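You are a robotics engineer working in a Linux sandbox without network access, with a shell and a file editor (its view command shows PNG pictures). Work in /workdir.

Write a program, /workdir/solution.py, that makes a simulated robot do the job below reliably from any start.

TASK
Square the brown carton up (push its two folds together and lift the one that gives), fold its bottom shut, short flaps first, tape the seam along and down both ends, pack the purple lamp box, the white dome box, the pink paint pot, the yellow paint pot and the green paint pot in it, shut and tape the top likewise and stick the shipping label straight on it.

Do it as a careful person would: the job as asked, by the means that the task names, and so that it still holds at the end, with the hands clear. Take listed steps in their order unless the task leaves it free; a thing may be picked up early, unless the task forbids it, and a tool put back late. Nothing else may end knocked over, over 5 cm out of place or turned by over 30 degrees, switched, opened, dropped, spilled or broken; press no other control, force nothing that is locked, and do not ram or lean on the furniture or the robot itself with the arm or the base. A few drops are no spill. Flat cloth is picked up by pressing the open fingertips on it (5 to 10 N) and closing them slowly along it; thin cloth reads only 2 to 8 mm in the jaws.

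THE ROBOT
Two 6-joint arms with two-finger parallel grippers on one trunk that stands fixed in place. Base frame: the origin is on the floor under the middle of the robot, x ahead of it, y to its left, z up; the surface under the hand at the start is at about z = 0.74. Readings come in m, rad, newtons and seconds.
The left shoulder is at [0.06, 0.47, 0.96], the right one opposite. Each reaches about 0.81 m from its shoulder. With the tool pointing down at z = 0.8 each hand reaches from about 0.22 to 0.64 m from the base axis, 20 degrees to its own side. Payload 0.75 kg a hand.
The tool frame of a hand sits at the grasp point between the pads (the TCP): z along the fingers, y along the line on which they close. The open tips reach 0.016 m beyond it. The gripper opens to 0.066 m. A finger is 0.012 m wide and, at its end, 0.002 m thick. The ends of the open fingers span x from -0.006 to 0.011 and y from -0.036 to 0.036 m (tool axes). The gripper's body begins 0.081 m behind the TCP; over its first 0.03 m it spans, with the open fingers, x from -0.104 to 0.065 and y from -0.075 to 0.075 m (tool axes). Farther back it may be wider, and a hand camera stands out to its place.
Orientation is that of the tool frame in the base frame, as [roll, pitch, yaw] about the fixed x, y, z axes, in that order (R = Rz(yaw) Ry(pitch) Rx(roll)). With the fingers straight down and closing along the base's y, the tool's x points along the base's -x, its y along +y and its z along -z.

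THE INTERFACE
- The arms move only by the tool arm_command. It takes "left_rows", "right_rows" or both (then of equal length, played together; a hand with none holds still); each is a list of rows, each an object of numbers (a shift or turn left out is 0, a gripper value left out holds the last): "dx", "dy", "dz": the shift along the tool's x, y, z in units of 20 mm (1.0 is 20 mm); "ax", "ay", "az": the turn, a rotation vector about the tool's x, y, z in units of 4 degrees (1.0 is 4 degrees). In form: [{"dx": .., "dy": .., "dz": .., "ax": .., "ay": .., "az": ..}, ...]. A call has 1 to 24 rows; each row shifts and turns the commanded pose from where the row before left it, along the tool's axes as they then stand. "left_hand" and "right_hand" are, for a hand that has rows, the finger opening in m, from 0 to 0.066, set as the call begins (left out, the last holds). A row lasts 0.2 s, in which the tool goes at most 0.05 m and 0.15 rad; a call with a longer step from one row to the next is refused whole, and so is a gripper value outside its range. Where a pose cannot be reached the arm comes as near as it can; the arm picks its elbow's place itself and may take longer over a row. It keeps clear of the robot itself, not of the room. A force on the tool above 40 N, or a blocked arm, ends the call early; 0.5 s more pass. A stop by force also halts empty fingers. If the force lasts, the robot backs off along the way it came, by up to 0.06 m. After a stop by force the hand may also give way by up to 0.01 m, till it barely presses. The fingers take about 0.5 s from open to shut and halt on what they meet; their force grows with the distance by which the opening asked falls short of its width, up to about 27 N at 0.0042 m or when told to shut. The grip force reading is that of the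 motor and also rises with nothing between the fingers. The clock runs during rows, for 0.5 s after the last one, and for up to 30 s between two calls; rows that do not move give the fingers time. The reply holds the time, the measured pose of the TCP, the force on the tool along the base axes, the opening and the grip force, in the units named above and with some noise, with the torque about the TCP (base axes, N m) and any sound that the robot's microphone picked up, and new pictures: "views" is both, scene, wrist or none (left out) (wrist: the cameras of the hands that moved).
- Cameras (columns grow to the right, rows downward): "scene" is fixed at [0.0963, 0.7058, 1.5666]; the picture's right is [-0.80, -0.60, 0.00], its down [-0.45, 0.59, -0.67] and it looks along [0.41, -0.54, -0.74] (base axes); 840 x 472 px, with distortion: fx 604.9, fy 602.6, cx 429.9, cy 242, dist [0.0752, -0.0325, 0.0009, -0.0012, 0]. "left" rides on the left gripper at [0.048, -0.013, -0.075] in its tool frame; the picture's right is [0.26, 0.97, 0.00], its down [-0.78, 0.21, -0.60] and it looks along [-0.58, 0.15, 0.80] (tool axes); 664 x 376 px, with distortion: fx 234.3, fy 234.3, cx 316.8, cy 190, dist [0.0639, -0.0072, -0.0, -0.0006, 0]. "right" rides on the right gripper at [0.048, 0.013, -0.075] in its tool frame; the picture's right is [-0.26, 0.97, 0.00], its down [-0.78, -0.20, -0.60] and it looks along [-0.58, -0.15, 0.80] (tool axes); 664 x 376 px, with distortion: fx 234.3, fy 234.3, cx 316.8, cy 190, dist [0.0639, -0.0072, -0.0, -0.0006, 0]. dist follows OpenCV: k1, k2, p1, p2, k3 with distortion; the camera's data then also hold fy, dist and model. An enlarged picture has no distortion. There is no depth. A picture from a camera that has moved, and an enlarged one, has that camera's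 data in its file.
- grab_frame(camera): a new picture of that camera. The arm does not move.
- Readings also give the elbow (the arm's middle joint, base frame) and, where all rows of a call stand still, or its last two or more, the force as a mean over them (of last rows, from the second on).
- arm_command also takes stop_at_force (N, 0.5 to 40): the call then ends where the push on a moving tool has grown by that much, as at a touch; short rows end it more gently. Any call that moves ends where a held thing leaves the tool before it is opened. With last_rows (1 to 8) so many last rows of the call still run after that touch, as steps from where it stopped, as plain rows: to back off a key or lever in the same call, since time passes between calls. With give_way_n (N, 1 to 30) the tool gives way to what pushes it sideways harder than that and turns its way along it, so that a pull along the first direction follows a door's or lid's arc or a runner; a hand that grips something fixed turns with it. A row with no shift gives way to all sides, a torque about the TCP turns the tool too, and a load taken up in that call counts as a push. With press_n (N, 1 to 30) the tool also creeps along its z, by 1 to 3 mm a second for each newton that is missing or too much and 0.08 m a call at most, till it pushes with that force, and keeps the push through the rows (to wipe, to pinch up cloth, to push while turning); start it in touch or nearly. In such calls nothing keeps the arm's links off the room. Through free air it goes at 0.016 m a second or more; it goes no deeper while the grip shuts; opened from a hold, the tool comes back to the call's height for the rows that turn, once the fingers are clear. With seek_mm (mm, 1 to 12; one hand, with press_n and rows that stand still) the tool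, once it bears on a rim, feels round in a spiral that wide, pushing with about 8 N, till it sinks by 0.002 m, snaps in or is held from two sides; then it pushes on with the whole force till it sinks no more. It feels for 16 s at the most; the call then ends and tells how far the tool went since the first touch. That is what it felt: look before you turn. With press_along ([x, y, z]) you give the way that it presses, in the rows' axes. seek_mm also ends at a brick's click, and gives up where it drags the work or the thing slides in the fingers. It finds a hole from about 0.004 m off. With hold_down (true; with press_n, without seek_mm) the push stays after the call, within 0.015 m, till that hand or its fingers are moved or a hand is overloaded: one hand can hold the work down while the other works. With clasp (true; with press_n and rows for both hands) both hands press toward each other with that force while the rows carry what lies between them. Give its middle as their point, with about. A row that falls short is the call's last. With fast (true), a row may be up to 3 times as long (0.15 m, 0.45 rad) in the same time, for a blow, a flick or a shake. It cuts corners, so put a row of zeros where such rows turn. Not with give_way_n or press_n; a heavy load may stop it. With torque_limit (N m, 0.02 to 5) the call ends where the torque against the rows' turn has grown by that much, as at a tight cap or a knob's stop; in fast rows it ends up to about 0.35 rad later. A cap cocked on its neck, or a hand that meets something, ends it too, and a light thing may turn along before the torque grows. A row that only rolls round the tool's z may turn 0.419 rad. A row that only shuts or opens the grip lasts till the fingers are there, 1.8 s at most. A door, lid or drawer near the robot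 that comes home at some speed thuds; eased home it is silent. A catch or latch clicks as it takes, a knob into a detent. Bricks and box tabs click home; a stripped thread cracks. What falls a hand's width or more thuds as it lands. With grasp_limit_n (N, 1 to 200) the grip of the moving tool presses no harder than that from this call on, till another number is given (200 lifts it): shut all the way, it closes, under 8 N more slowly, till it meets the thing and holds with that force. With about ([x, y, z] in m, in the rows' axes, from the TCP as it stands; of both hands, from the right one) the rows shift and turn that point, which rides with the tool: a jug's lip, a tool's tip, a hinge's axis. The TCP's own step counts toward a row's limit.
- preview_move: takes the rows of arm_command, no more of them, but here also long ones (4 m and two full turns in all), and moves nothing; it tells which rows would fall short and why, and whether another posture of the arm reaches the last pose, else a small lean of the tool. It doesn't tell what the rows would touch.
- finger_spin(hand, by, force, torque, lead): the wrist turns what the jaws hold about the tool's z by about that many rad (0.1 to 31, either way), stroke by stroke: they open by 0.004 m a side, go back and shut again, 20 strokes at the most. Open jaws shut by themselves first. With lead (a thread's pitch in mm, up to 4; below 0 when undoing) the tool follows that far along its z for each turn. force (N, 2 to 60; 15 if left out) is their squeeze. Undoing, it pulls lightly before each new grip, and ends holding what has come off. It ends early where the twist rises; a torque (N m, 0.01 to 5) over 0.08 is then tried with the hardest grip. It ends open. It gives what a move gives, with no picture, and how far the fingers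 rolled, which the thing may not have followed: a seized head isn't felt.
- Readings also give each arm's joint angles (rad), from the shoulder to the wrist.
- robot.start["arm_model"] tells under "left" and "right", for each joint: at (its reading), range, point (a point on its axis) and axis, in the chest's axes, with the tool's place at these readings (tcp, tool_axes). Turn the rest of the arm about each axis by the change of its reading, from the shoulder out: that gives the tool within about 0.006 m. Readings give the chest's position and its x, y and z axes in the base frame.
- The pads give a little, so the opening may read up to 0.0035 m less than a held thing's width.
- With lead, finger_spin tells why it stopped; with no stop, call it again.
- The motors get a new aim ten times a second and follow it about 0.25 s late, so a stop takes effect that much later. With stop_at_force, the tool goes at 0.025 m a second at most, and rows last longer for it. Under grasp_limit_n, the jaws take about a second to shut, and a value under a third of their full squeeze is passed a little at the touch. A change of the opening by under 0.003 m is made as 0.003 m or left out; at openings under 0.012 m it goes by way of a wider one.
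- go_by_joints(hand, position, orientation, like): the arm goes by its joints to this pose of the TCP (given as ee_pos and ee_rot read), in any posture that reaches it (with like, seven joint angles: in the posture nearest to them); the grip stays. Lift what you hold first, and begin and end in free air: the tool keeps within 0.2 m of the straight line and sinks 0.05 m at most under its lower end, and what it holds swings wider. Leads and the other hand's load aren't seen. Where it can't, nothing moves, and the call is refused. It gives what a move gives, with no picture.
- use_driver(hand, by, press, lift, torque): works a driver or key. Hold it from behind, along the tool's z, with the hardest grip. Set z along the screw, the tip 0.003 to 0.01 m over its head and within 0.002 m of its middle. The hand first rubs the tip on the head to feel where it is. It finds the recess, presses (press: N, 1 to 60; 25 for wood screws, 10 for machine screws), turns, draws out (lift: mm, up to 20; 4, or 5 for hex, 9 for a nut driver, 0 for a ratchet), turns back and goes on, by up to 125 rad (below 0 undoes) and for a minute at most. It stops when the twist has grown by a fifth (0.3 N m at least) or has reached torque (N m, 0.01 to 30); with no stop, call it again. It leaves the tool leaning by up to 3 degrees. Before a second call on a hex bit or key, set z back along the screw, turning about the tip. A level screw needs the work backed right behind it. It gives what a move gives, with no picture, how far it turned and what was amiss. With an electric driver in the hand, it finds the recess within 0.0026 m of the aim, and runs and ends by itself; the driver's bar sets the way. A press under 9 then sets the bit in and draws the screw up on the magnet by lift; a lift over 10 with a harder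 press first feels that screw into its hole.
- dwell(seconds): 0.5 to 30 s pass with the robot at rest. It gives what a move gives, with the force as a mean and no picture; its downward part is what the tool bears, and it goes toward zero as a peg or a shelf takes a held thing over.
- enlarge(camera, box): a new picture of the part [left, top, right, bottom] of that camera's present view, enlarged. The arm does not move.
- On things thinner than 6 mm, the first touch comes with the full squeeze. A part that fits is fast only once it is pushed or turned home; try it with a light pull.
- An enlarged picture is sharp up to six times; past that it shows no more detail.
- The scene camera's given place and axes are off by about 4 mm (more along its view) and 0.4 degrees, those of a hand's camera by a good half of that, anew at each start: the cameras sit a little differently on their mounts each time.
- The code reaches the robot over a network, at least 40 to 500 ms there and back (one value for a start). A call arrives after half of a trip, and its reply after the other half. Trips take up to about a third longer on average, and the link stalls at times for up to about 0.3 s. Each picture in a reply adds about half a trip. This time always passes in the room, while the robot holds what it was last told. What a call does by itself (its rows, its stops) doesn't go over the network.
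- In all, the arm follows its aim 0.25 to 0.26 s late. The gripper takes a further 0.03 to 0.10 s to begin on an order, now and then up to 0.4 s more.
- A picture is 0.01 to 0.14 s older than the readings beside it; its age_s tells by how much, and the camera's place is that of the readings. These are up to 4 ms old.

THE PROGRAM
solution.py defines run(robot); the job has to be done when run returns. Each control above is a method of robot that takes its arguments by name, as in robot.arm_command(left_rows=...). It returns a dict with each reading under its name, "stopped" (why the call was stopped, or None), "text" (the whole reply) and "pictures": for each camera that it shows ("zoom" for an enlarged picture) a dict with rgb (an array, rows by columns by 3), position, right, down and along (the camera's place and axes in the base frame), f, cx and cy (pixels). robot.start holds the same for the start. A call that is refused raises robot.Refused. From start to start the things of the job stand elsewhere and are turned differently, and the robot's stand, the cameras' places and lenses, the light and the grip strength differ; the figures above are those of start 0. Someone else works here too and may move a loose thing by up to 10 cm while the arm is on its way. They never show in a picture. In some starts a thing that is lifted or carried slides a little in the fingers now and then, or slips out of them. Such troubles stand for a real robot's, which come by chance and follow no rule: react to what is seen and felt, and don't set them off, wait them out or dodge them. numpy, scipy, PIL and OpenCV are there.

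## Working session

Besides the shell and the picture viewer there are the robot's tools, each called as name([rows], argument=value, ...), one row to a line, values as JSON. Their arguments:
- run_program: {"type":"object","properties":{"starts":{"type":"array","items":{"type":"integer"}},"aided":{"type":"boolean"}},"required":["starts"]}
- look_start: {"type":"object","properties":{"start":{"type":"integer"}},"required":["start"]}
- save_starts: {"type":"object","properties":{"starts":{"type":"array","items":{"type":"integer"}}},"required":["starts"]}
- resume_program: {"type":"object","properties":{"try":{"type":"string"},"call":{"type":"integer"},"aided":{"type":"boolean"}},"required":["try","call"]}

Start 0 reads:
clock: 0.0
left_ee_pos: [0.3037, 0.1826, 1.075]
left_ee_rot: [3.135, -0.007, -3.141]
left_force: [-0.2, -0.1, 0.0]
left_wrist_torque: [0.0, 0.02, -0.02]
left_width: 0.066
left_finger_force: 0.1
left_joint angles: [0.867, 0.066, 0.0, 1.44, 0.002, 1.646, 0.866]
left_elbow: [0.1109, 0.4099, 1.2551]
right_ee_pos: [0.3403, -0.0968, 1.0086]
right_ee_rot: [-3.131, -0.007, 3.141]
right_force: [0.0, 0.6, 0.3]
right_wrist_torque: [-0.02, -0.01, -0.01]
right_width: 0.066
right_finger_force: 0.0
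right_joint angles: [0.927, 0.391, 0.0, 1.203, 0.0, 1.562, 0.925]
right_elbow: [0.1619, -0.3351, 1.215]
chest position: [0.0, -0.0, 0.9601]
chest axes: [[1.0, 0.0, 0.0], [0.0, 1.0, 0.0], [0.0, 0.0, 1.0]]
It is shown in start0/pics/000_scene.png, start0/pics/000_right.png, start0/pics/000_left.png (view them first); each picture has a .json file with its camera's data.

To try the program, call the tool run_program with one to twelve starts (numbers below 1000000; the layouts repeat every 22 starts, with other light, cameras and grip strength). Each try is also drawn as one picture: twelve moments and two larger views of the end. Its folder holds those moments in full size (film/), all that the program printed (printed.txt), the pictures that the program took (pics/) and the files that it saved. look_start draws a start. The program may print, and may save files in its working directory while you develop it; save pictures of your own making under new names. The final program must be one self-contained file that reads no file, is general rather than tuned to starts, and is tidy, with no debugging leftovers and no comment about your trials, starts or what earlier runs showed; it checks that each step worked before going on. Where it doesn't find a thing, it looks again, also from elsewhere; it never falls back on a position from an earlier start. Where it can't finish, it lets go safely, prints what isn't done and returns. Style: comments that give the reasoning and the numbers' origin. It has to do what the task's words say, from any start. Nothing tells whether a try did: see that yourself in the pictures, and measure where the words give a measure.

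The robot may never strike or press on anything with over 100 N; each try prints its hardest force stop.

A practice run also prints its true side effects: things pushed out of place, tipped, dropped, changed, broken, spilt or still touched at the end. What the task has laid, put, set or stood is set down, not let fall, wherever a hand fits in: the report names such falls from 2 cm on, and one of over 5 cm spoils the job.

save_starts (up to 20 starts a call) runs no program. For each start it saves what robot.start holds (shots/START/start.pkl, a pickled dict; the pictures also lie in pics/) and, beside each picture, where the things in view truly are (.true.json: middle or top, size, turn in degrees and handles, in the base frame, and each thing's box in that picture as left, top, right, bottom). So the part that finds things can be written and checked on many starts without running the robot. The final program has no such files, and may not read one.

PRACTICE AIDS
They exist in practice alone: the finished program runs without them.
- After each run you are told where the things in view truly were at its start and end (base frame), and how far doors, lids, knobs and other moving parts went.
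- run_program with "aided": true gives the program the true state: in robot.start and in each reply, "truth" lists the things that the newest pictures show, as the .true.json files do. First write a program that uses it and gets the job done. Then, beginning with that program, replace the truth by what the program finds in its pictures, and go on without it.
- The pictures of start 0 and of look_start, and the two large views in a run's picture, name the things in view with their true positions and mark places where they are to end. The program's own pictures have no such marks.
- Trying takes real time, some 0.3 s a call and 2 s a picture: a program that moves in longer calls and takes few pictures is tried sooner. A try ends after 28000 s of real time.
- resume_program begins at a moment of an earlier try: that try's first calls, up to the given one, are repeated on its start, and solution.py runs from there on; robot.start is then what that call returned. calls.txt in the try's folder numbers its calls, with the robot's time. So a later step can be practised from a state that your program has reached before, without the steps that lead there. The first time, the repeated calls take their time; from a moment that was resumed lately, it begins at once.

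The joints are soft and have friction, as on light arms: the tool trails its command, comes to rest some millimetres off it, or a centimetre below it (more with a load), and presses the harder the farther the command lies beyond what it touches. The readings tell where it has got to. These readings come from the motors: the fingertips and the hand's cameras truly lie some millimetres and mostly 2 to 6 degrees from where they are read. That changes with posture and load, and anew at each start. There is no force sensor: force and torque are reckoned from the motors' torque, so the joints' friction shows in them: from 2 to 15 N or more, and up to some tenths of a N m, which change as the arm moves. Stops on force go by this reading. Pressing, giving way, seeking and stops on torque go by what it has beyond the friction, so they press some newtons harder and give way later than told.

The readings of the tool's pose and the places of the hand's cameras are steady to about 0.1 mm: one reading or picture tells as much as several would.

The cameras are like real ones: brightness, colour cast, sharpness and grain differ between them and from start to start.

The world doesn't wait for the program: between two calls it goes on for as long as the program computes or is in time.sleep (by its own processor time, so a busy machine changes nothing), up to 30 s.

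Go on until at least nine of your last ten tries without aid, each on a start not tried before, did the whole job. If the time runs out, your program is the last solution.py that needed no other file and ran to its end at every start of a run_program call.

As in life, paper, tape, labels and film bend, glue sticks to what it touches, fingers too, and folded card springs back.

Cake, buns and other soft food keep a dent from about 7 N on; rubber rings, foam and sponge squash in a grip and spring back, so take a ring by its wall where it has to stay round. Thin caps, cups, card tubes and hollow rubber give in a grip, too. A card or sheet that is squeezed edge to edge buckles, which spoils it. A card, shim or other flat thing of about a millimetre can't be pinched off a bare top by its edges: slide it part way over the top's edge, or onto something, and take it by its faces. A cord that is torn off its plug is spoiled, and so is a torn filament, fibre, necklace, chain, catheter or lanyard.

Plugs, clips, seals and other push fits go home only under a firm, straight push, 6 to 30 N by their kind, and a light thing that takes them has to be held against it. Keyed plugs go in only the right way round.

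```bash
cd /workdir; ls -laR . | head -50; nproc; free -g; python3 -V
```

```text
.:
total 16
drwxr-xr-x  4 agent agent 4096 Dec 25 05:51 .
drwxr-xr-x 22 root  root  4096 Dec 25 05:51 ..
drwxr-xr-x  2 agent agent 4096 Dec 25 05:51 pics
drwxr-xr-x  3 agent agent 4096 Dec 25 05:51 start0

./pics:
total 8
drwxr-xr-x 2 agent agent 4096 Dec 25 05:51 .
drwxr-xr-x 4 agent agent 4096 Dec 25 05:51 ..

./start0:
total 12
drwxr-xr-x 3 agent agent 4096 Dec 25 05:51 .
drwxr-xr-x 4 agent agent 4096 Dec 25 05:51 ..
drwxr-xr-x 2 agent agent 4096 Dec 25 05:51 pics

./start0/pics:
total 1236
drwxr-xr-x 2 agent agent   4096 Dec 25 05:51 .
drwxr-xr-x 3 agent agent   4096 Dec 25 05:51 ..
-rw-r--r-- 1 agent agent    275 Jan  1  1970 000_left.json
-rw-r--r-- 1 agent agent 312941 Jan  1  1970 000_left.png
-rw-r--r-- 1 agent agent    276 Jan  1  1970 000_right.json
-rw-r--r-- 1 agent agent 331561 Jan  1  1970 000_right.png
-rw-r--r-- 1 agent agent    277 Jan  1  1970 000_scene.json
-rw-r--r-- 1 agent agent 596758 Jan  1  1970 000_scene.png
2
               total        used        free      shared  buff/cache   available
Mem:               3           0           3           0           0           3
Swap:              0           0           0
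Python 3.13.15
```

View /workdir/start0/pics/000_scene.png

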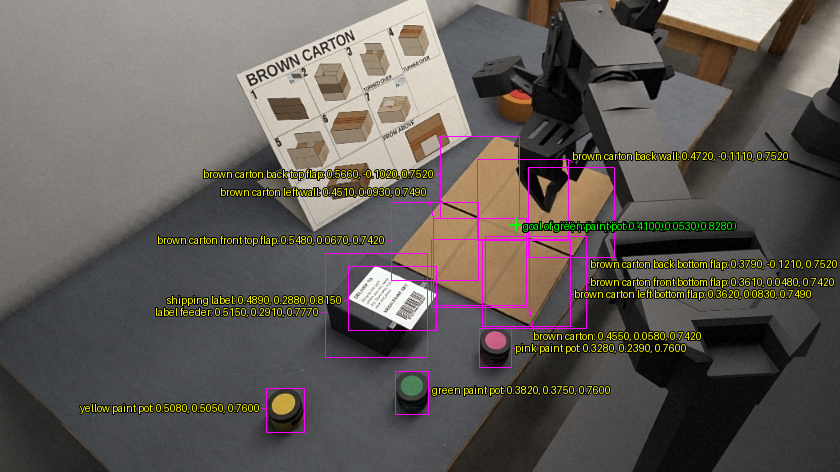

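View /workdir/start0/pics/000_right.png

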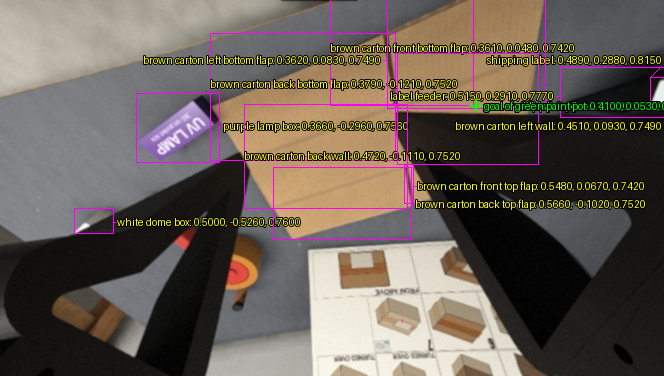

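View /workdir/start0/pics/000_left.png

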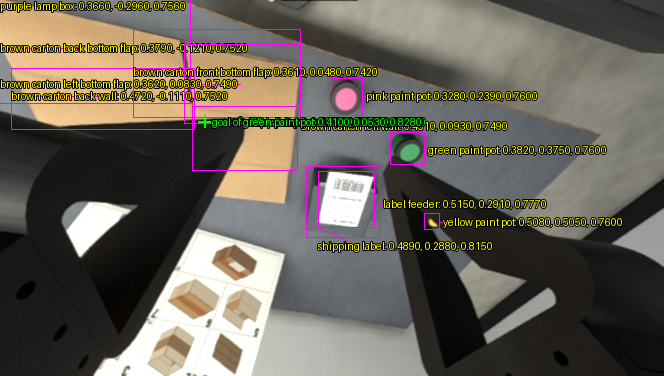

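save_starts(starts=[0,1,2,3,4,5,6,7,8,9,10,11,12,13,14,15,16,17,18,19])

```text
shots/0: start.pkl, pics/000_scene.true.json, pics/000_right.true.json, pics/000_left.true.json
shots/1: start.pkl, pics/000_scene.true.json, pics/000_right.true.json, pics/000_left.true.json
shots/2: start.pkl, pics/000_scene.true.json, pics/000_right.true.json, pics/000_left.true.json
shots/3: start.pkl, pics/000_scene.true.json, pics/000_right.true.json, pics/000_left.true.json
shots/4: start.pkl, pics/000_scene.true.json, pics/000_right.true.json, pics/000_left.true.json
shots/5: start.pkl, pics/000_scene.true.json, pics/000_right.true.json, pics/000_left.true.json
shots/6: start.pkl, pics/000_scene.true.json, pics/000_right.true.json, pics/000_left.true.json
shots/7: start.pkl, pics/000_scene.true.json, pics/000_right.true.json, pics/000_left.true.json
shots/8: start.pkl, pics/000_scene.true.json, pics/000_right.true.json, pics/000_left.true.json
shots/9: start.pkl, pics/000_scene.true.json, pics/000_right.true.json, pics/000_left.true.json
shots/10: start.pkl, pics/000_scene.true.json, pics/000_right.true.json, pics/000_left.true.json
shots/11: start.pkl, pics/000_scene.true.json, pics/000_right.true.json, pics/000_left.true.json
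shots/12: start.pkl, pics/000_scene.true.json, pics/000_right.true.json, pics/000_left.true.json
shots/13: start.pkl, pics/000_scene.true.json, pics/000_right.true.json, pics/000_left.true.json
shots/14: start.pkl, pics/000_scene.true.json, pics/000_right.true.json, pics/000_left.true.json
shots/15: start.pkl, pics/000_scene.true.json, pics/000_right.true.json, pics/000_left.true.json
shots/16: start.pkl, pics/000_scene.true.json, pics/000_right.true.json, pics/000_left.true.json
shots/17: start.pkl, pics/000_scene.true.json, pics/000_right.true.json, pics/000_left.true.json
shots/18: start.pkl, pics/000_scene.true.json, pics/000_right.true.json, pics/000_left.true.json
shots/19: start.pkl, pics/000_scene.true.json, pics/000_right.true.json, pics/000_left.true.json
```

```bash
cd /workdir; cat start0/pics/*.json; pip list 2>/dev/null
```

```text
{"position": [0.2567, 0.1693, 1.1496], "right": [-0.2567, 0.9665, 0.0096], "down": [0.7801, 0.2012, 0.5924], "along": [0.5706, 0.1595, -0.8056], "f": 234.3, "cx": 316.8, "cy": 190.0, "fy": 234.3, "dist": [0.0639, -0.0072, -0.0, -0.0006, 0], "model": "radial", "age_s": 0.031}{"position": [0.293, -0.0849, 1.084], "right": [0.2542, 0.9671, -0.0109], "down": [0.7806, -0.1985, 0.5928], "along": [0.5711, -0.1592, -0.8053], "f": 234.3, "cx": 316.8, "cy": 190.0, "fy": 234.3, "dist": [0.0639, -0.0072, -0.0, -0.0006, 0], "model": "radial", "age_s": 0.025}{"position": [0.0963, 0.7058, 1.5666], "right": [-0.7962, -0.605, 0.0], "down": [-0.4479, 0.5894, -0.6723], "along": [0.4068, -0.5353, -0.7403], "f": 604.9, "cx": 429.9, "cy": 242.0, "fy": 602.6, "dist": [0.0752, -0.0325, 0.0009, -0.0012, 0], "model": "radial", "age_s": 0.109}
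```

```bash
cd /workdir; ls -la shots/0 shots/0/pics; cat shots/0/pics/000_scene.true.json; echo; python3 -c "
import pickle
d=pickle.load(open('shots/0/start.pkl','rb'))
for k,v in d.items():
    if k=='pictures':
        for c,p in v.items():
            print(c,{kk:(vv if kk!='rgb' else vv.shape) for kk,vv in p.items()})
    else: print(k,':',v)
"; python3 -c "
import sys,pkgutil
print(sorted(m.name for m in pkgutil.iter_modules() if 'site-packages' in str(m.module_finder)))"; which gcc g++ cc
```

```text
shots/0:
total 2644
drwxr-xr-x  3 agent agent    4096 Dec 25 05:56 .
drwxr-xr-x 22 agent agent    4096 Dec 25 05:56 ..
drwxr-xr-x  2 agent agent    4096 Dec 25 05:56 pics
-rw-r--r--  1 agent agent 2692372 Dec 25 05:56 start.pkl

shots/0/pics:
total 1228
drwxr-xr-x 2 agent agent   4096 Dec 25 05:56 .
drwxr-xr-x 3 agent agent   4096 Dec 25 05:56 ..
-rw-r--r-- 1 agent agent    275 Jan  1  1970 000_left.json
-rw-r--r-- 1 agent agent 298168 Jan  1  1970 000_left.png
-rw-r--r-- 1 agent agent   3098 Jan  1  1970 000_left.true.json
-rw-r--r-- 1 agent agent    276 Jan  1  1970 000_right.json
-rw-r--r-- 1 agent agent 322992 Jan  1  1970 000_right.png
-rw-r--r-- 1 agent agent   3097 Jan  1  1970 000_right.true.json
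-rw-r--r-- 1 agent agent    277 Jan  1  1970 000_scene.json
-rw-r--r-- 1 agent agent 601224 Jan  1  1970 000_scene.png
-rw-r--r-- 1 agent agent   3163 Jan  1  1970 000_scene.true.json
{"time_s": 0.0, "things": [{"name": "brown carton", "centre": [0.455, 0.058, 0.742], "size": [0.24, 0.101, 0.004], "yaw": -84.0, "tilt": 0, "foot_top_z": [0.74, 0.743], "box": [431, 239, 529, 307]}, {"name": "purple lamp box", "centre": [0.366, -0.296, 0.756], "size": [0.105, 0.036, 0.032], "yaw": -73.0, "tilt": 0, "foot_top_z": [0.74, 0.772]}, {"name": "brown carton inside", "top": [0.41, 0.053, 0.828], "size": [0.228, 0.158], "yaw": -84.0}, {"name": "white dome box", "centre": [0.5, -0.526, 0.76], "size": [0.052, 0.052, 0.04], "yaw": 24.0, "tilt": 0, "foot_top_z": [0.74, 0.78]}, {"name": "pink paint pot", "centre": [0.328, 0.239, 0.76], "size": [0.048, 0.048, 0.04], "yaw": -178.0, "tilt": 0, "foot_top_z": [0.74, 0.78], "box": [479, 328, 511, 367]}, {"name": "yellow paint pot", "centre": [0.508, 0.505, 0.76], "size": [0.048, 0.048, 0.04], "yaw": -12.0, "tilt": 0, "foot_top_z": [0.74, 0.78], "box": [266, 388, 304, 432]}, {"name": "green paint pot", "centre": [0.382, 0.375, 0.76], "size": [0.048, 0.048, 0.04], "yaw": -149.0, "tilt": 0, "foot_top_z": [0.74, 0.78], "box": [395, 371, 428, 414]}, {"name": "shipping label", "centre": [0.489, 0.288, 0.815], "size": [0.076, 0.114, 0.0], "yaw": -83.0, "tilt": 0, "foot_top_z": [0.814, 0.816], "box": [348, 266, 436, 330]}, {"name": "brown carton back bottom flap", "centre": [0.379, -0.121, 0.752], "handles": [[0.348, -0.163, 0.752]], "moves": "turns", "axis": [0.1, -0.99, 0.0], "pivot": [0.422, -0.116, 0.752], "now": 0.0, "shut_open": [90.0, 0.0], "box": [528, 167, 614, 257]}, {"name": "brown carton back wall", "centre": [0.472, -0.111, 0.752], "moves":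 "turns", "axis": [-0.99, -0.1, 0.0], "pivot": [0.485, -0.231, 0.75], "now": 178.0, "shut_open": [90.0, 0.0], "box": [477, 159, 568, 240]}, {"name": "brown carton front bottom flap", "centre": [0.361, 0.048, 0.742], "handles": [[0.323, 0.083, 0.742]], "moves": "turns", "axis": [-0.1, 0.99, 0.0], "pivot": [0.404, 0.053, 0.742], "now": 0.0, "shut_open": [90.0, 0.0], "box": [485, 236, 586, 328]}, {"name": "brown carton left bottom flap", "centre": [0.362, 0.083, 0.749], "handles": [[0.33, 0.053, 0.75]], "moves": "turns", "axis": [0.1, -0.99, 0.03], "pivot": [0.405, 0.088, 0.749], "now": 0.0, "shut_open": [90.0, 0.0], "box": [482, 239, 570, 326]}, {"name": "brown carton left wall", "centre": [0.451, 0.093, 0.749], "moves": "turns", "axis": [-0.99, -0.1, 0.0], "pivot": [0.46, 0.008, 0.75], "now": 2.0, "shut_open": [90.0, 0.0], "box": [433, 218, 526, 305]}, {"name": "brown carton back top flap", "centre": [0.566, -0.102, 0.752], "handles": [[0.6, -0.098, 0.752]], "moves": "turns", "axis": [-0.1, 0.99, 0.0], "pivot": [0.523, -0.106, 0.752], "now": 0.0, "shut_open": [90.0, 0.0], "box": [440, 136, 519, 218]}, {"name": "brown carton front top flap", "centre": [0.548, 0.067, 0.742], "handles": [[0.583, 0.071, 0.742]], "moves": "turns", "axis": [0.1, -0.99, 0.0], "pivot": [0.505, 0.063, 0.742], "now": 0.0, "shut_open": [90.0, 0.0], "box": [391, 202, 478, 280]}, {"name": "label feeder", "centre": [0.515, 0.291, 0.777], "size": [0.12, 0.118, 0.075], "yaw": -83.0, "tilt": 0, "foot_top_z": [0.74, 0.815], "box": [325, 253, 427, 357]}]}
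stopped : None
text : clock: 0.0
left_ee_pos: [0.3037, 0.1826, 1.075]
left_ee_rot: [3.135, -0.007, -3.141]
left_force: [-0.2, -0.1, 0.0]
left_wrist_torque: [0.0, 0.02, -0.02]
left_width: 0.066
left_finger_force: 0.1
left_joint angles: [0.867, 0.066, 0.0, 1.44, 0.002, 1.646, 0.866]
left_elbow: [0.1109, 0.4099, 1.2551]
right_ee_pos: [0.3403, -0.0968, 1.0086]
right_ee_rot: [-3.131, -0.007, 3.141]
right_force: [0.0, 0.6, 0.3]
right_wrist_torque: [-0.02, -0.01, -0.01]
right_width: 0.066
right_finger_force: 0.0
right_joint angles: [0.927, 0.391, 0.0, 1.203, 0.0, 1.562, 0.925]
right_elbow: [0.1619, -0.3351, 1.215]
chest position: [0.0, -0.0, 0.9601]
chest axes: [[1.0, 0.0, 0.0], [0.0, 1.0, 0.0], [0.0, 0.0, 1.0]]
clock : 0.0
left_ee_pos : [0.3037, 0.1826, 1.075]
left_ee_rot : [3.135, -0.007, -3.141]
left_force : [-0.2, -0.1, 0.0]
left_wrist_torque : [0.0, 0.02, -0.02]
left_width : 0.066
left_finger_force : 0.1
left_joint angles : [0.867, 0.066, 0.0, 1.44, 0.002, 1.646, 0.866]
left_elbow : [0.1109, 0.4099, 1.2551]
right_ee_pos : [0.3403, -0.0968, 1.0086]
right_ee_rot : [-3.131, -0.007, 3.141]
right_force : [0.0, 0.6, 0.3]
right_wrist_torque : [-0.02, -0.01, -0.01]
right_width : 0.066
right_finger_force : 0.0
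right_joint angles : [0.927, 0.391, 0.0, 1.203, 0.0, 1.562, 0.925]
right_elbow : [0.1619, -0.3351, 1.215]
chest position : [0.0, -0.0, 0.9601]
chest axes : [[1.0, 0.0, 0.0], [0.0, 1.0, 0.0], [0.0, 0.0, 1.0]]
scene {'position': array([0.0963, 0.7058, 1.5666]), 'right': array([-0.7962, -0.605 ,  0.    ]), 'down': array([-0.4479,  0.5894, -0.6723]), 'along': array([ 0.4068, -0.5353, -0.7403]), 'f': 604.9, 'cx': 429.9, 'cy': 242.0, 'fy': 602.6, 'dist': array([ 0.0752, -0.0325,  0.0009, -0.0012,  0.    ]), 'model': 'radial', 'age_s': 0.109, 'rgb': (472, 840, 3)}
right {'position': array([ 0.293 , -0.0849,  1.084 ]), 'right': array([ 0.2542,  0.9671, -0.0109]), 'down': array([ 0.7806, -0.1985,  0.5928]), 'along': array([ 0.5711, -0.1592, -0.8053]), 'f': 234.3, 'cx': 316.8, 'cy': 190.0, 'fy': 234.3, 'dist': array([ 0.0639, -0.0072, -0.    , -0.0006,  0.    ]), 'model': 'radial', 'age_s': 0.025, 'rgb': (376, 664, 3)}
left {'position': array([0.2567, 0.1693, 1.1496]), 'right': array([-0.2567,  0.9665,  0.0096]), 'down': array([0.7801, 0.2012, 0.5924]), 'along': array([ 0.5706,  0.1595, -0.8056]), 'f': 234.3, 'cx': 316.8, 'cy': 190.0, 'fy': 234.3, 'dist': array([ 0.0639, -0.0072, -0.    , -0.0006,  0.    ]), 'model': 'radial', 'age_s': 0.031, 'rgb': (376, 664, 3)}
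arm_model : {'left': {'at': [0.86725, 0.06632, 0.0, 1.44042, 0.0014, 1.64515, 0.86603], 'range': [[-3.05433, 3.05433], [-1.81514, 1.22173], [0.0, 0.0], [0.03491, 3.10669], [-3.05433, 3.05433], [-1.8326, 2.19911], [-3.05433, 3.05433]], 'point': [[0.06, 0.47, -0.048], [0.06, 0.47, 0.0], [0.06, 0.47, 0.0], [0.1113, 0.4095, 0.2954], [0.2404, 0.2573, 0.3082], [0.305, 0.1813, 0.3146], [0.3042, 0.182, 0.2099]], 'axis': [[0.0, 0.0, -1.0], [0.7625, 0.647, 0.0], [0.0, 0.0, 0.0], [0.7625, 0.647, 0.0], [-0.6457, 0.7609, -0.0641], [0.7626, 0.6469, -0.0014], [0.0076, -0.0069, 0.9999]], 'slides': [False, False, False, False, False, False, False], 'tcp': [0.3036, 0.1826, 0.1149], 'tool_axes': [[-1.0, 0.0004, 0.0068], [0.0004, 1.0, 0.0068], [-0.0068, 0.0069, -1.0]]}, 'right': {'at': [0.92642, 0.39095, 0.0, 1.20183, -0.00035, 1.56155, 0.92485], 'range': [[-3.05433, 3.05433], [-1.81514, 1.22173], [0.0, 0.0], [0.03491, 3.10669], [-3.05433, 3.05433], [-1.8326, 2.19911], [-3.05433, 3.05433]], 'point': [[0.06, -0.47, -0.0481], [0.06, -0.47, 0.0], [0.06, -0.47, 0.0], [0.1617, -0.3346, 0.2547], [0.2819, -0.1747, 0.2503], [0.3419, -0.0948, 0.2481], [0.3411, -0.0959, 0.1434]], 'axis': [[0.0, 0.0, 1.0], [-0.7995, 0.6007, 0.0], [0.0, 0.0, 0.0], [-0.7995, 0.6007, 0.0], [0.6006, 0.7993, -0.0219], [-0.7995, 0.6007, -0.0004], [-0.0073, -0.0103, -0.9999]], 'slides': [False, False, False, False, False, False, False], 'tcp': [0.3405, -0.0969, 0.0484], 'tool_axes': [[-1.0, -0.0008, 0.0065], [-0.0008, 0.9999, -0.0103], [-0.0065, -0.0103, -0.9999]]}}
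['OpenGL', 'PIL', 'absl', 'etils', 'fsspec', 'glfw', 'importlib_resources', 'mujoco', 'numpy', 'scipy', 'typing_extensions', 'zipp']which: no gcc in (/usr/local/sbin:/usr/local/bin:/usr/sbin:/usr/bin:/sbin:/bin)
which: no g++ in (/usr/local/sbin:/usr/local/bin:/usr/sbin:/usr/bin:/sbin:/bin)
which: no cc in (/usr/local/sbin:/usr/local/bin:/usr/sbin:/usr/bin:/sbin:/bin)
```

View /workdir/shots/0/pics/000_scene.png

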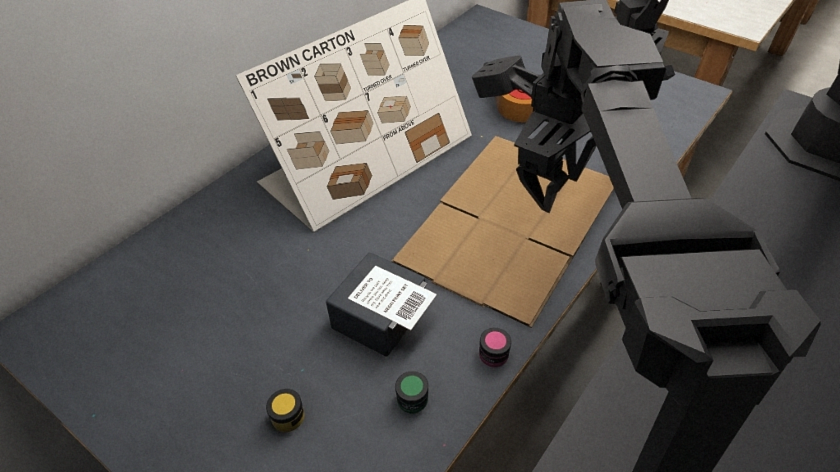

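View /workdir/v/m1.png

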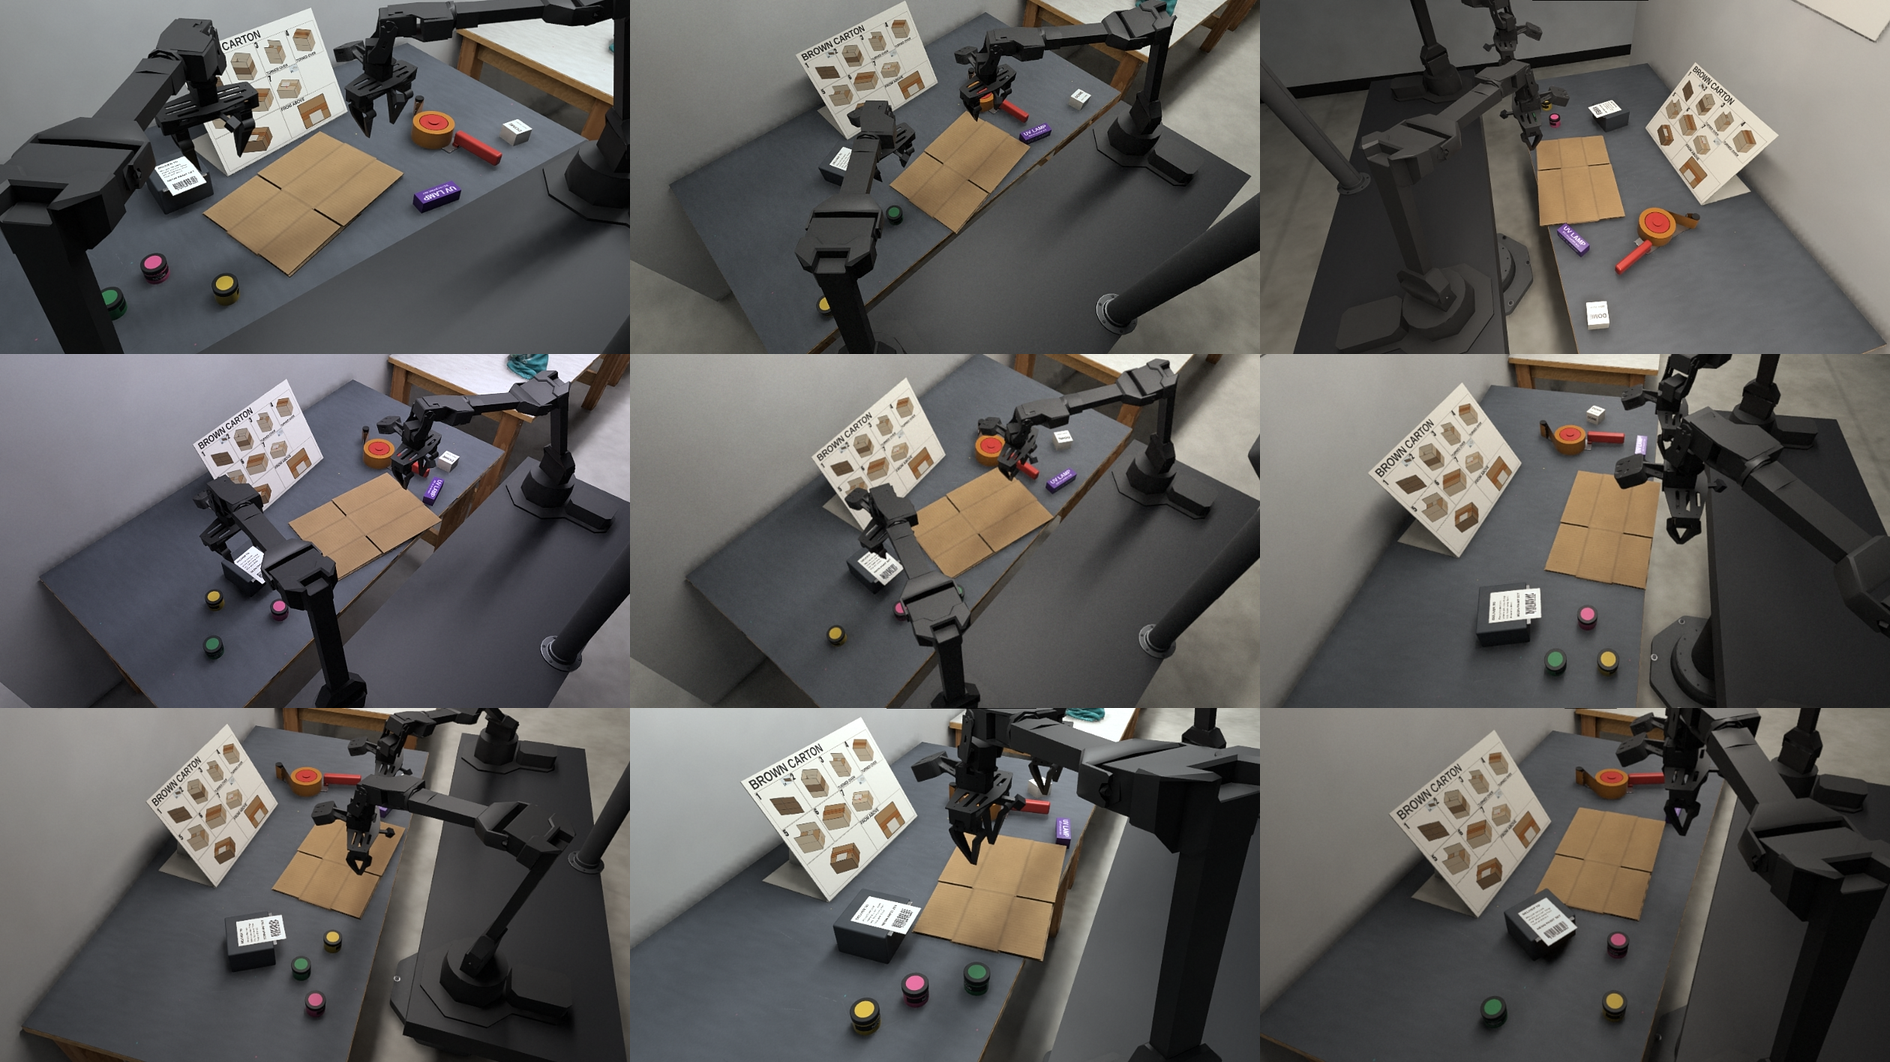

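View /workdir/v/m2.png

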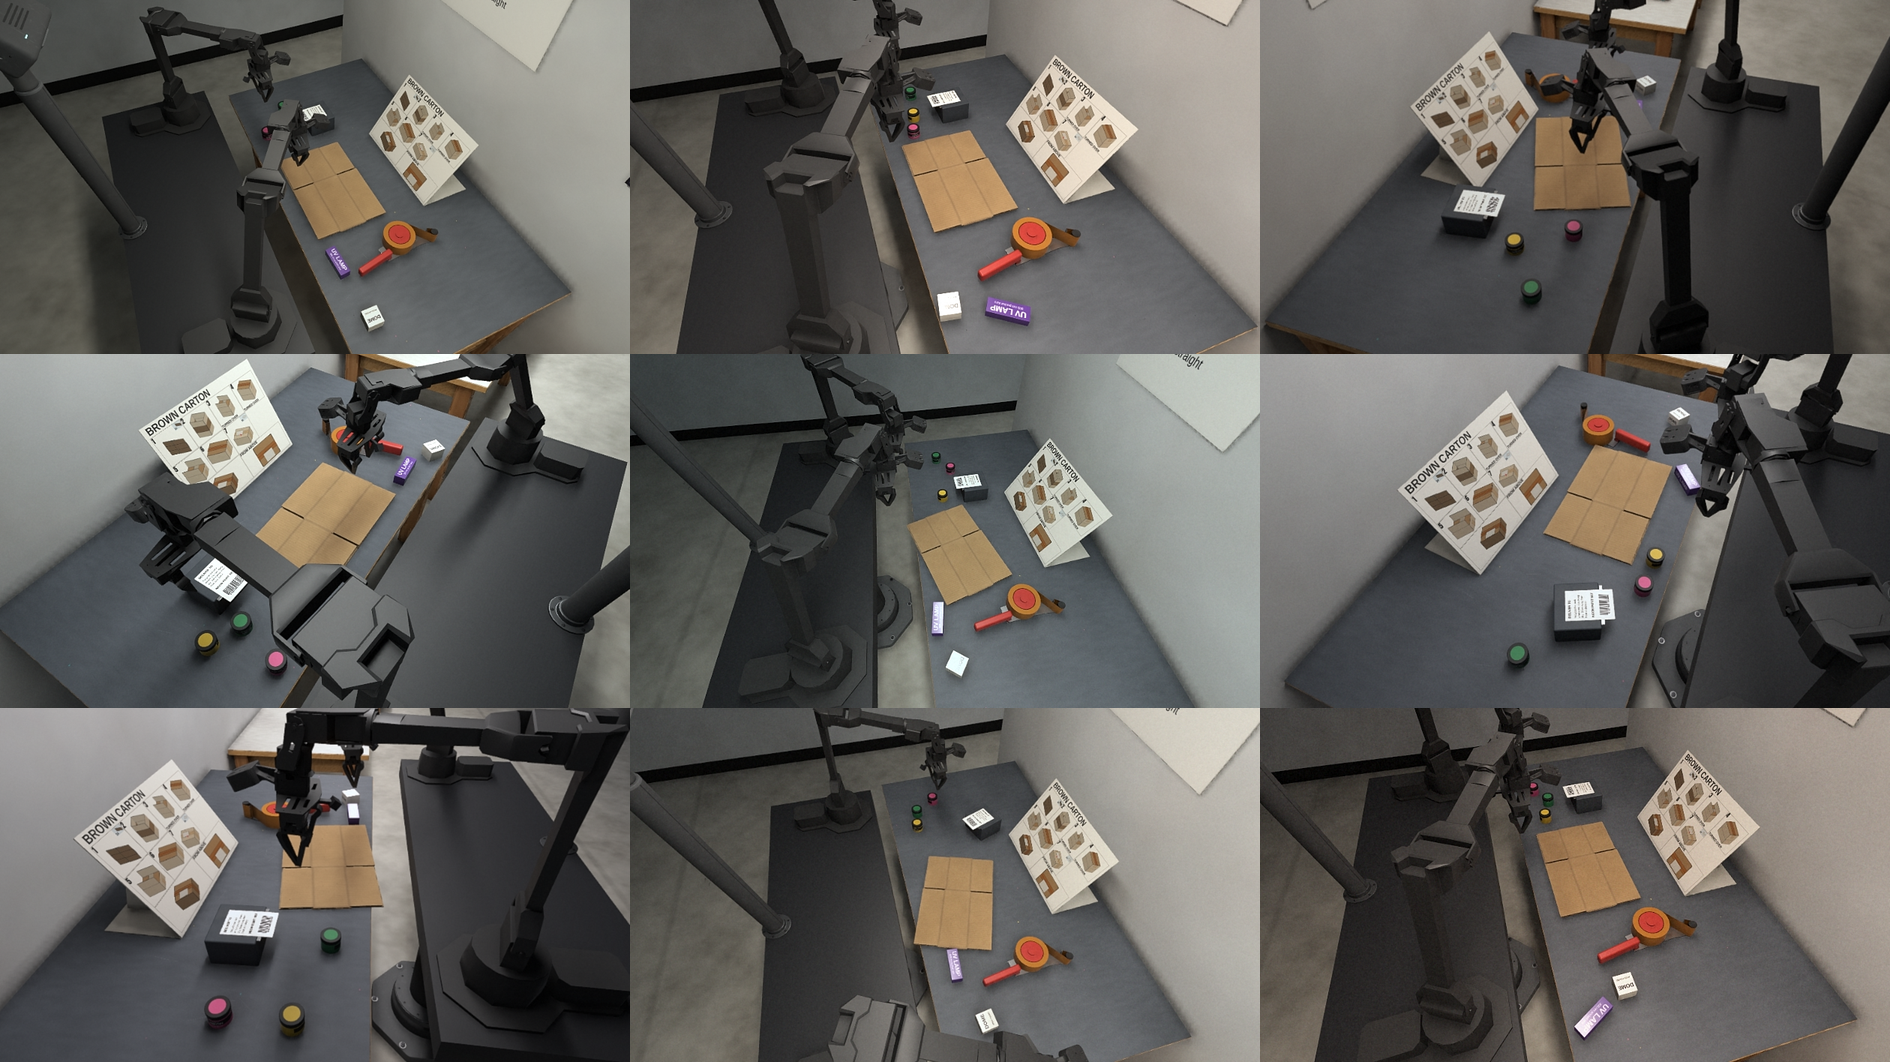

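```bash
cd /workdir; cat > solution.py <<'E'
import numpy as np, json
def run(robot):
    print(robot.start.keys())
    print(json.dumps(robot.start.get('truth')))
    print([a for a in dir(robot) if not a.startswith('_')])
    r=robot.enlarge(camera='scene',box=[500,60,660,200])
    print(r['text']); print({k:v for k,v in r['pictures']['zoom'].items() if k!='rgb'}, r['pictures']['zoom']['rgb'].shape)
    r=robot.enlarge(camera='scene',box=[500,140,690,280])
    r=robot.enlarge(camera='scene',box=[450,270,620,390])
    r=robot.enlarge(camera='scene',box=[620,0,840,140])
    r=robot.enlarge(camera='scene',box=[350,160,540,320])
    print(r.keys())
E
```

```text
(no output)
```

run_program(starts=[11], aided=true)

```text
start 11: the program ran to its end; ended at 2 s after 5 calls; force stops 0; side effects: none; picture: runs/002_start11/film.png
truly, at the start (base frame, m): brown carton middle [0.48, 0.085, 0.742], turned -90.0 degrees; purple lamp box middle [0.445, -0.481, 0.756], turned 147.0 degrees; brown carton inside top [0.435, 0.085, 0.828], turned -90.0 degrees; white dome box middle [0.313, -0.424, 0.76], turned 169.0 degrees; pink paint pot middle [0.404, 0.252, 0.76], turned 4.0 degrees; yellow paint pot middle [0.43, 0.347, 0.76], turned -136.0 degrees; green paint pot middle [0.457, 0.494, 0.76], turned -67.0 degrees; shipping label middle [0.555, 0.34, 0.815], turned -90.0 degrees; brown carton back bottom flap middle [0.386, -0.085, 0.752], turned to 0.0 degrees (shut 90.0, open 0.0); brown carton left bottom flap middle [0.39, 0.12, 0.749], turned to 0.0 degrees (shut 90.0, open 0.0); label feeder middle [0.581, 0.34, 0.777], turned -90.0 degrees; brown carton right bottom flap middle [0.39, -0.12, 0.745], turned to -0.0 degrees (shut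 90.0, open 0.0); brown carton left wall middle [0.48, 0.12, 0.749], turned to 2.0 degrees (shut 90.0, open 0.0); brown carton front bottom flap middle [0.386, 0.085, 0.742], turned to 0.0 degrees (shut 90.0, open 0.0); brown carton back wall middle [0.48, -0.085, 0.752], turned to 178.0 degrees (shut 90.0, open 0.0); brown carton right wall middle [0.48, -0.12, 0.745], turned to 2.0 degrees (shut 90.0, open 0.0)
truly, at the end (base frame, m): brown carton middle [0.48, 0.085, 0.742], turned -90.0 degrees; purple lamp box middle [0.445, -0.481, 0.756], turned 147.0 degrees; brown carton inside top [0.435, 0.085, 0.828], turned -90.0 degrees; white dome box middle [0.313, -0.424, 0.76], turned 169.0 degrees; pink paint pot middle [0.404, 0.252, 0.76], turned 4.0 degrees; yellow paint pot middle [0.43, 0.347, 0.76], turned -136.0 degrees; green paint pot middle [0.457, 0.494, 0.76], turned -67.0 degrees; shipping label middle [0.555, 0.34, 0.815], turned -90.0 degrees; brown carton back bottom flap middle [0.386, -0.085, 0.752], turned to 0.0 degrees (shut 90.0, open 0.0); brown carton left bottom flap middle [0.39, 0.12, 0.749], turned to 0.0 degrees (shut 90.0, open 0.0); brown carton right bottom flap middle [0.39, -0.12, 0.745], turned to -0.0 degrees (shut 90.0, open 0.0); label feeder middle [0.581, 0.34, 0.777], turned -90.0 degrees; brown carton left wall middle [0.48, 0.12, 0.749], turned to 2.0 degrees (shut 90.0, open 0.0); brown carton front bottom flap middle [0.386, 0.085, 0.742], turned to 0.0 degrees (shut 90.0, open 0.0); brown carton back wall middle [0.48, -0.085, 0.752], turned to 178.0 degrees (shut 90.0, open 0.0); brown carton right wall middle [0.48, -0.12, 0.745], turned to 2.0 degrees (shut 90.0, open 0.0)
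truly, parts that move: brown carton back bottom flap turns from 90 (shut) to 0 (open) degrees: 0 at the start, 0 to 0 on the way, 0 at the end; brown carton left bottom flap turns from 90 (shut) to 0 (open) degrees: 0 at the start, 0 to 0 on the way, 0 at the end; brown carton right bottom flap turns from 90 (shut) to 0 (open) degrees: -0 at the start, -0 to -0 on the way, -0 at the end; brown carton left wall turns from 90 (shut) to 0 (open) degrees: 2 at the start, 2 to 2 on the way, 2 at the end; brown carton front bottom flap turns from 90 (shut) to 0 (open) degrees: 0 at the start, 0 to 0 on the way, 0 at the end; brown carton back wall turns from 90 (shut) to 0 (open) degrees: 178 at the start, 178 to 178 on the way, 178 at the end; brown carton right wall turns from 90 (shut) to 0 (open) degrees: 2 at the start, 2 to 2 on the way, 2 at the end
"yaw": 4.0, "tilt": 0, "foot_top_z": [0.74, 0.78]}, {"name": "yellow paint pot", "centre": [0.43, 0.347, 0.76], "size": [0.048, 0.048, 0.04], "yaw": -136.0, "tilt": 0, "foot_top_z": [0.74, 0.78]}, {"name": "green paint pot", "centre": [0.457, 0.494, 0.76], "size": [0.048, 0.048, 0.04], "yaw": -67.0, "tilt": 0, "foot_top_z": [0.74, 0.78]}, {"name": "shipping label", "centre": [0.555, 0.34, 0.815], "size": [0.076, 0.114, 0.0], "yaw": -90.0, "tilt": 0, "foot_top_z": [0.814, 0.816]}, {"name": "brown carton back bottom flap", "centre": [0.386, -0.085, 0.752], "handles": [[0.351, -0.124, 0.752]], "moves": "turns", "axis": [0.0, -1.0, 0.0], "pivot": [0.429, -0.085, 0.752], "now": 0.0, "shut_open": [90.0, 0.0]}, {"name": "brown carton left bottom flap", "centre": [0.39, 0.12, 0.749], "handles": [[0.355, 0.093, 0.75]], "moves": "turns", "axis": [0.0, -1.0, 0.03], "pivot": [0.433, 0.12, 0.749], "now": 0.0, "shut_open": [90.0, 0.0]},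 {"name": "label feeder", "centre": [0.581, 0.34, 0.777], "size": [0.12, 0.118, 0.075], "yaw": -90.0, "tilt": 0, "foot_top_z": [0.74, 0.815]}, {"name": "brown carton right bottom flap", "centre": [0.39, -0.12, 0.745], "handles": [[0.355, -0.093, 0.744]], "moves": "turns", "axis": [0.0, 1.0, -0.03], "pivot": [0.433, -0.12, 0.745], "now": -0.0, "shut_open": [90.0, 0.0]}, {"name": "brown carton left wall", "centre": [0.48, 0.12, 0.749], "moves": "turns", "axis": [-1.0, 0.0, 0.0], "pivot": [0.48, 0.035, 0.75], "now": 2.0, "shut_open": [90.0, 0.0]}, {"name": "brown carton front bottom flap", "centre": [0.386, 0.085, 0.742], "handles": [[0.351, 0.124, 0.742]], "moves": "turns", "axis": [0.0, 1.0, 0.0], "pivot": [0.429, 0.085, 0.742], "now": 0.0, "shut_open": [90.0, 0.0]}, {"name": "brown carton back wall", "centre": [0.48, -0.085, 0.752], "moves": "turns", "axis": [-1.0, 0.0, 0.0], "pivot": [0.48, -0.205, 0.75], "now": 178.0, "shut_open": [90.0, 0.0]}, {"name": "brown carton right wall", "centre": [0.48, -0.12, 0.745], "moves": "turns", "axis": [-1.0, 0.0, 0.0], "pivot": [0.48, -0.035, 0.743], "now": 2.0, "shut_open": [90.0, 0.0]}]
['Refused', 'start']
3.41 times; it has an f, cx and cy of its own
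{'position': array([ 0.2175, -0.7249,  1.5889]), 'right': array([ 0.943 , -0.3328,  0.    ]), 'down': array([-0.2497, -0.7075, -0.6611]), 'along': array([ 0.22  ,  0.6234, -0.7503]), 'f': 1525.9, 'cx': -85.1, 'cy': 616.4, 'age_s': 0.046} (475, 840, 3)
dict_keys(['stopped', 'text', '2.96 times; it has an f, cx and cy of its own', 'truth', 'pictures'])
```

```bash
cd /workdir; ls -R runs/002_start11; cat runs/002_start11/calls.txt; python3 dev/mont.py v/m1.png 2 1.0 runs/002_start11/pics/*zoom*.png
```

```text
runs/002_start11:
calls.txt
film
film.png
pics
printed.txt
solution.py

runs/002_start11/film:
00_0s.png
01_0s.png
02_0s.png
03_0s.png
04_0s.png
05_0s.png
06_2s.png
07_2s.png
08_2s.png
09_2s.png
10_2s.png
11_2s.png

runs/002_start11/pics:
000_left.json
000_left.png
000_right.json
000_right.png
000_scene.json
000_scene.png
001_zoom.json
001_zoom.png
002_zoom.json
002_zoom.png
003_zoom.json
003_zoom.png
004_zoom.json
004_zoom.png
005_zoom.json
005_zoom.png
1 0.2 s enlarge
2 0.6 s enlarge
3 1.0 s enlarge
4 1.5 s enlarge
5 1.9 s enlarge
```

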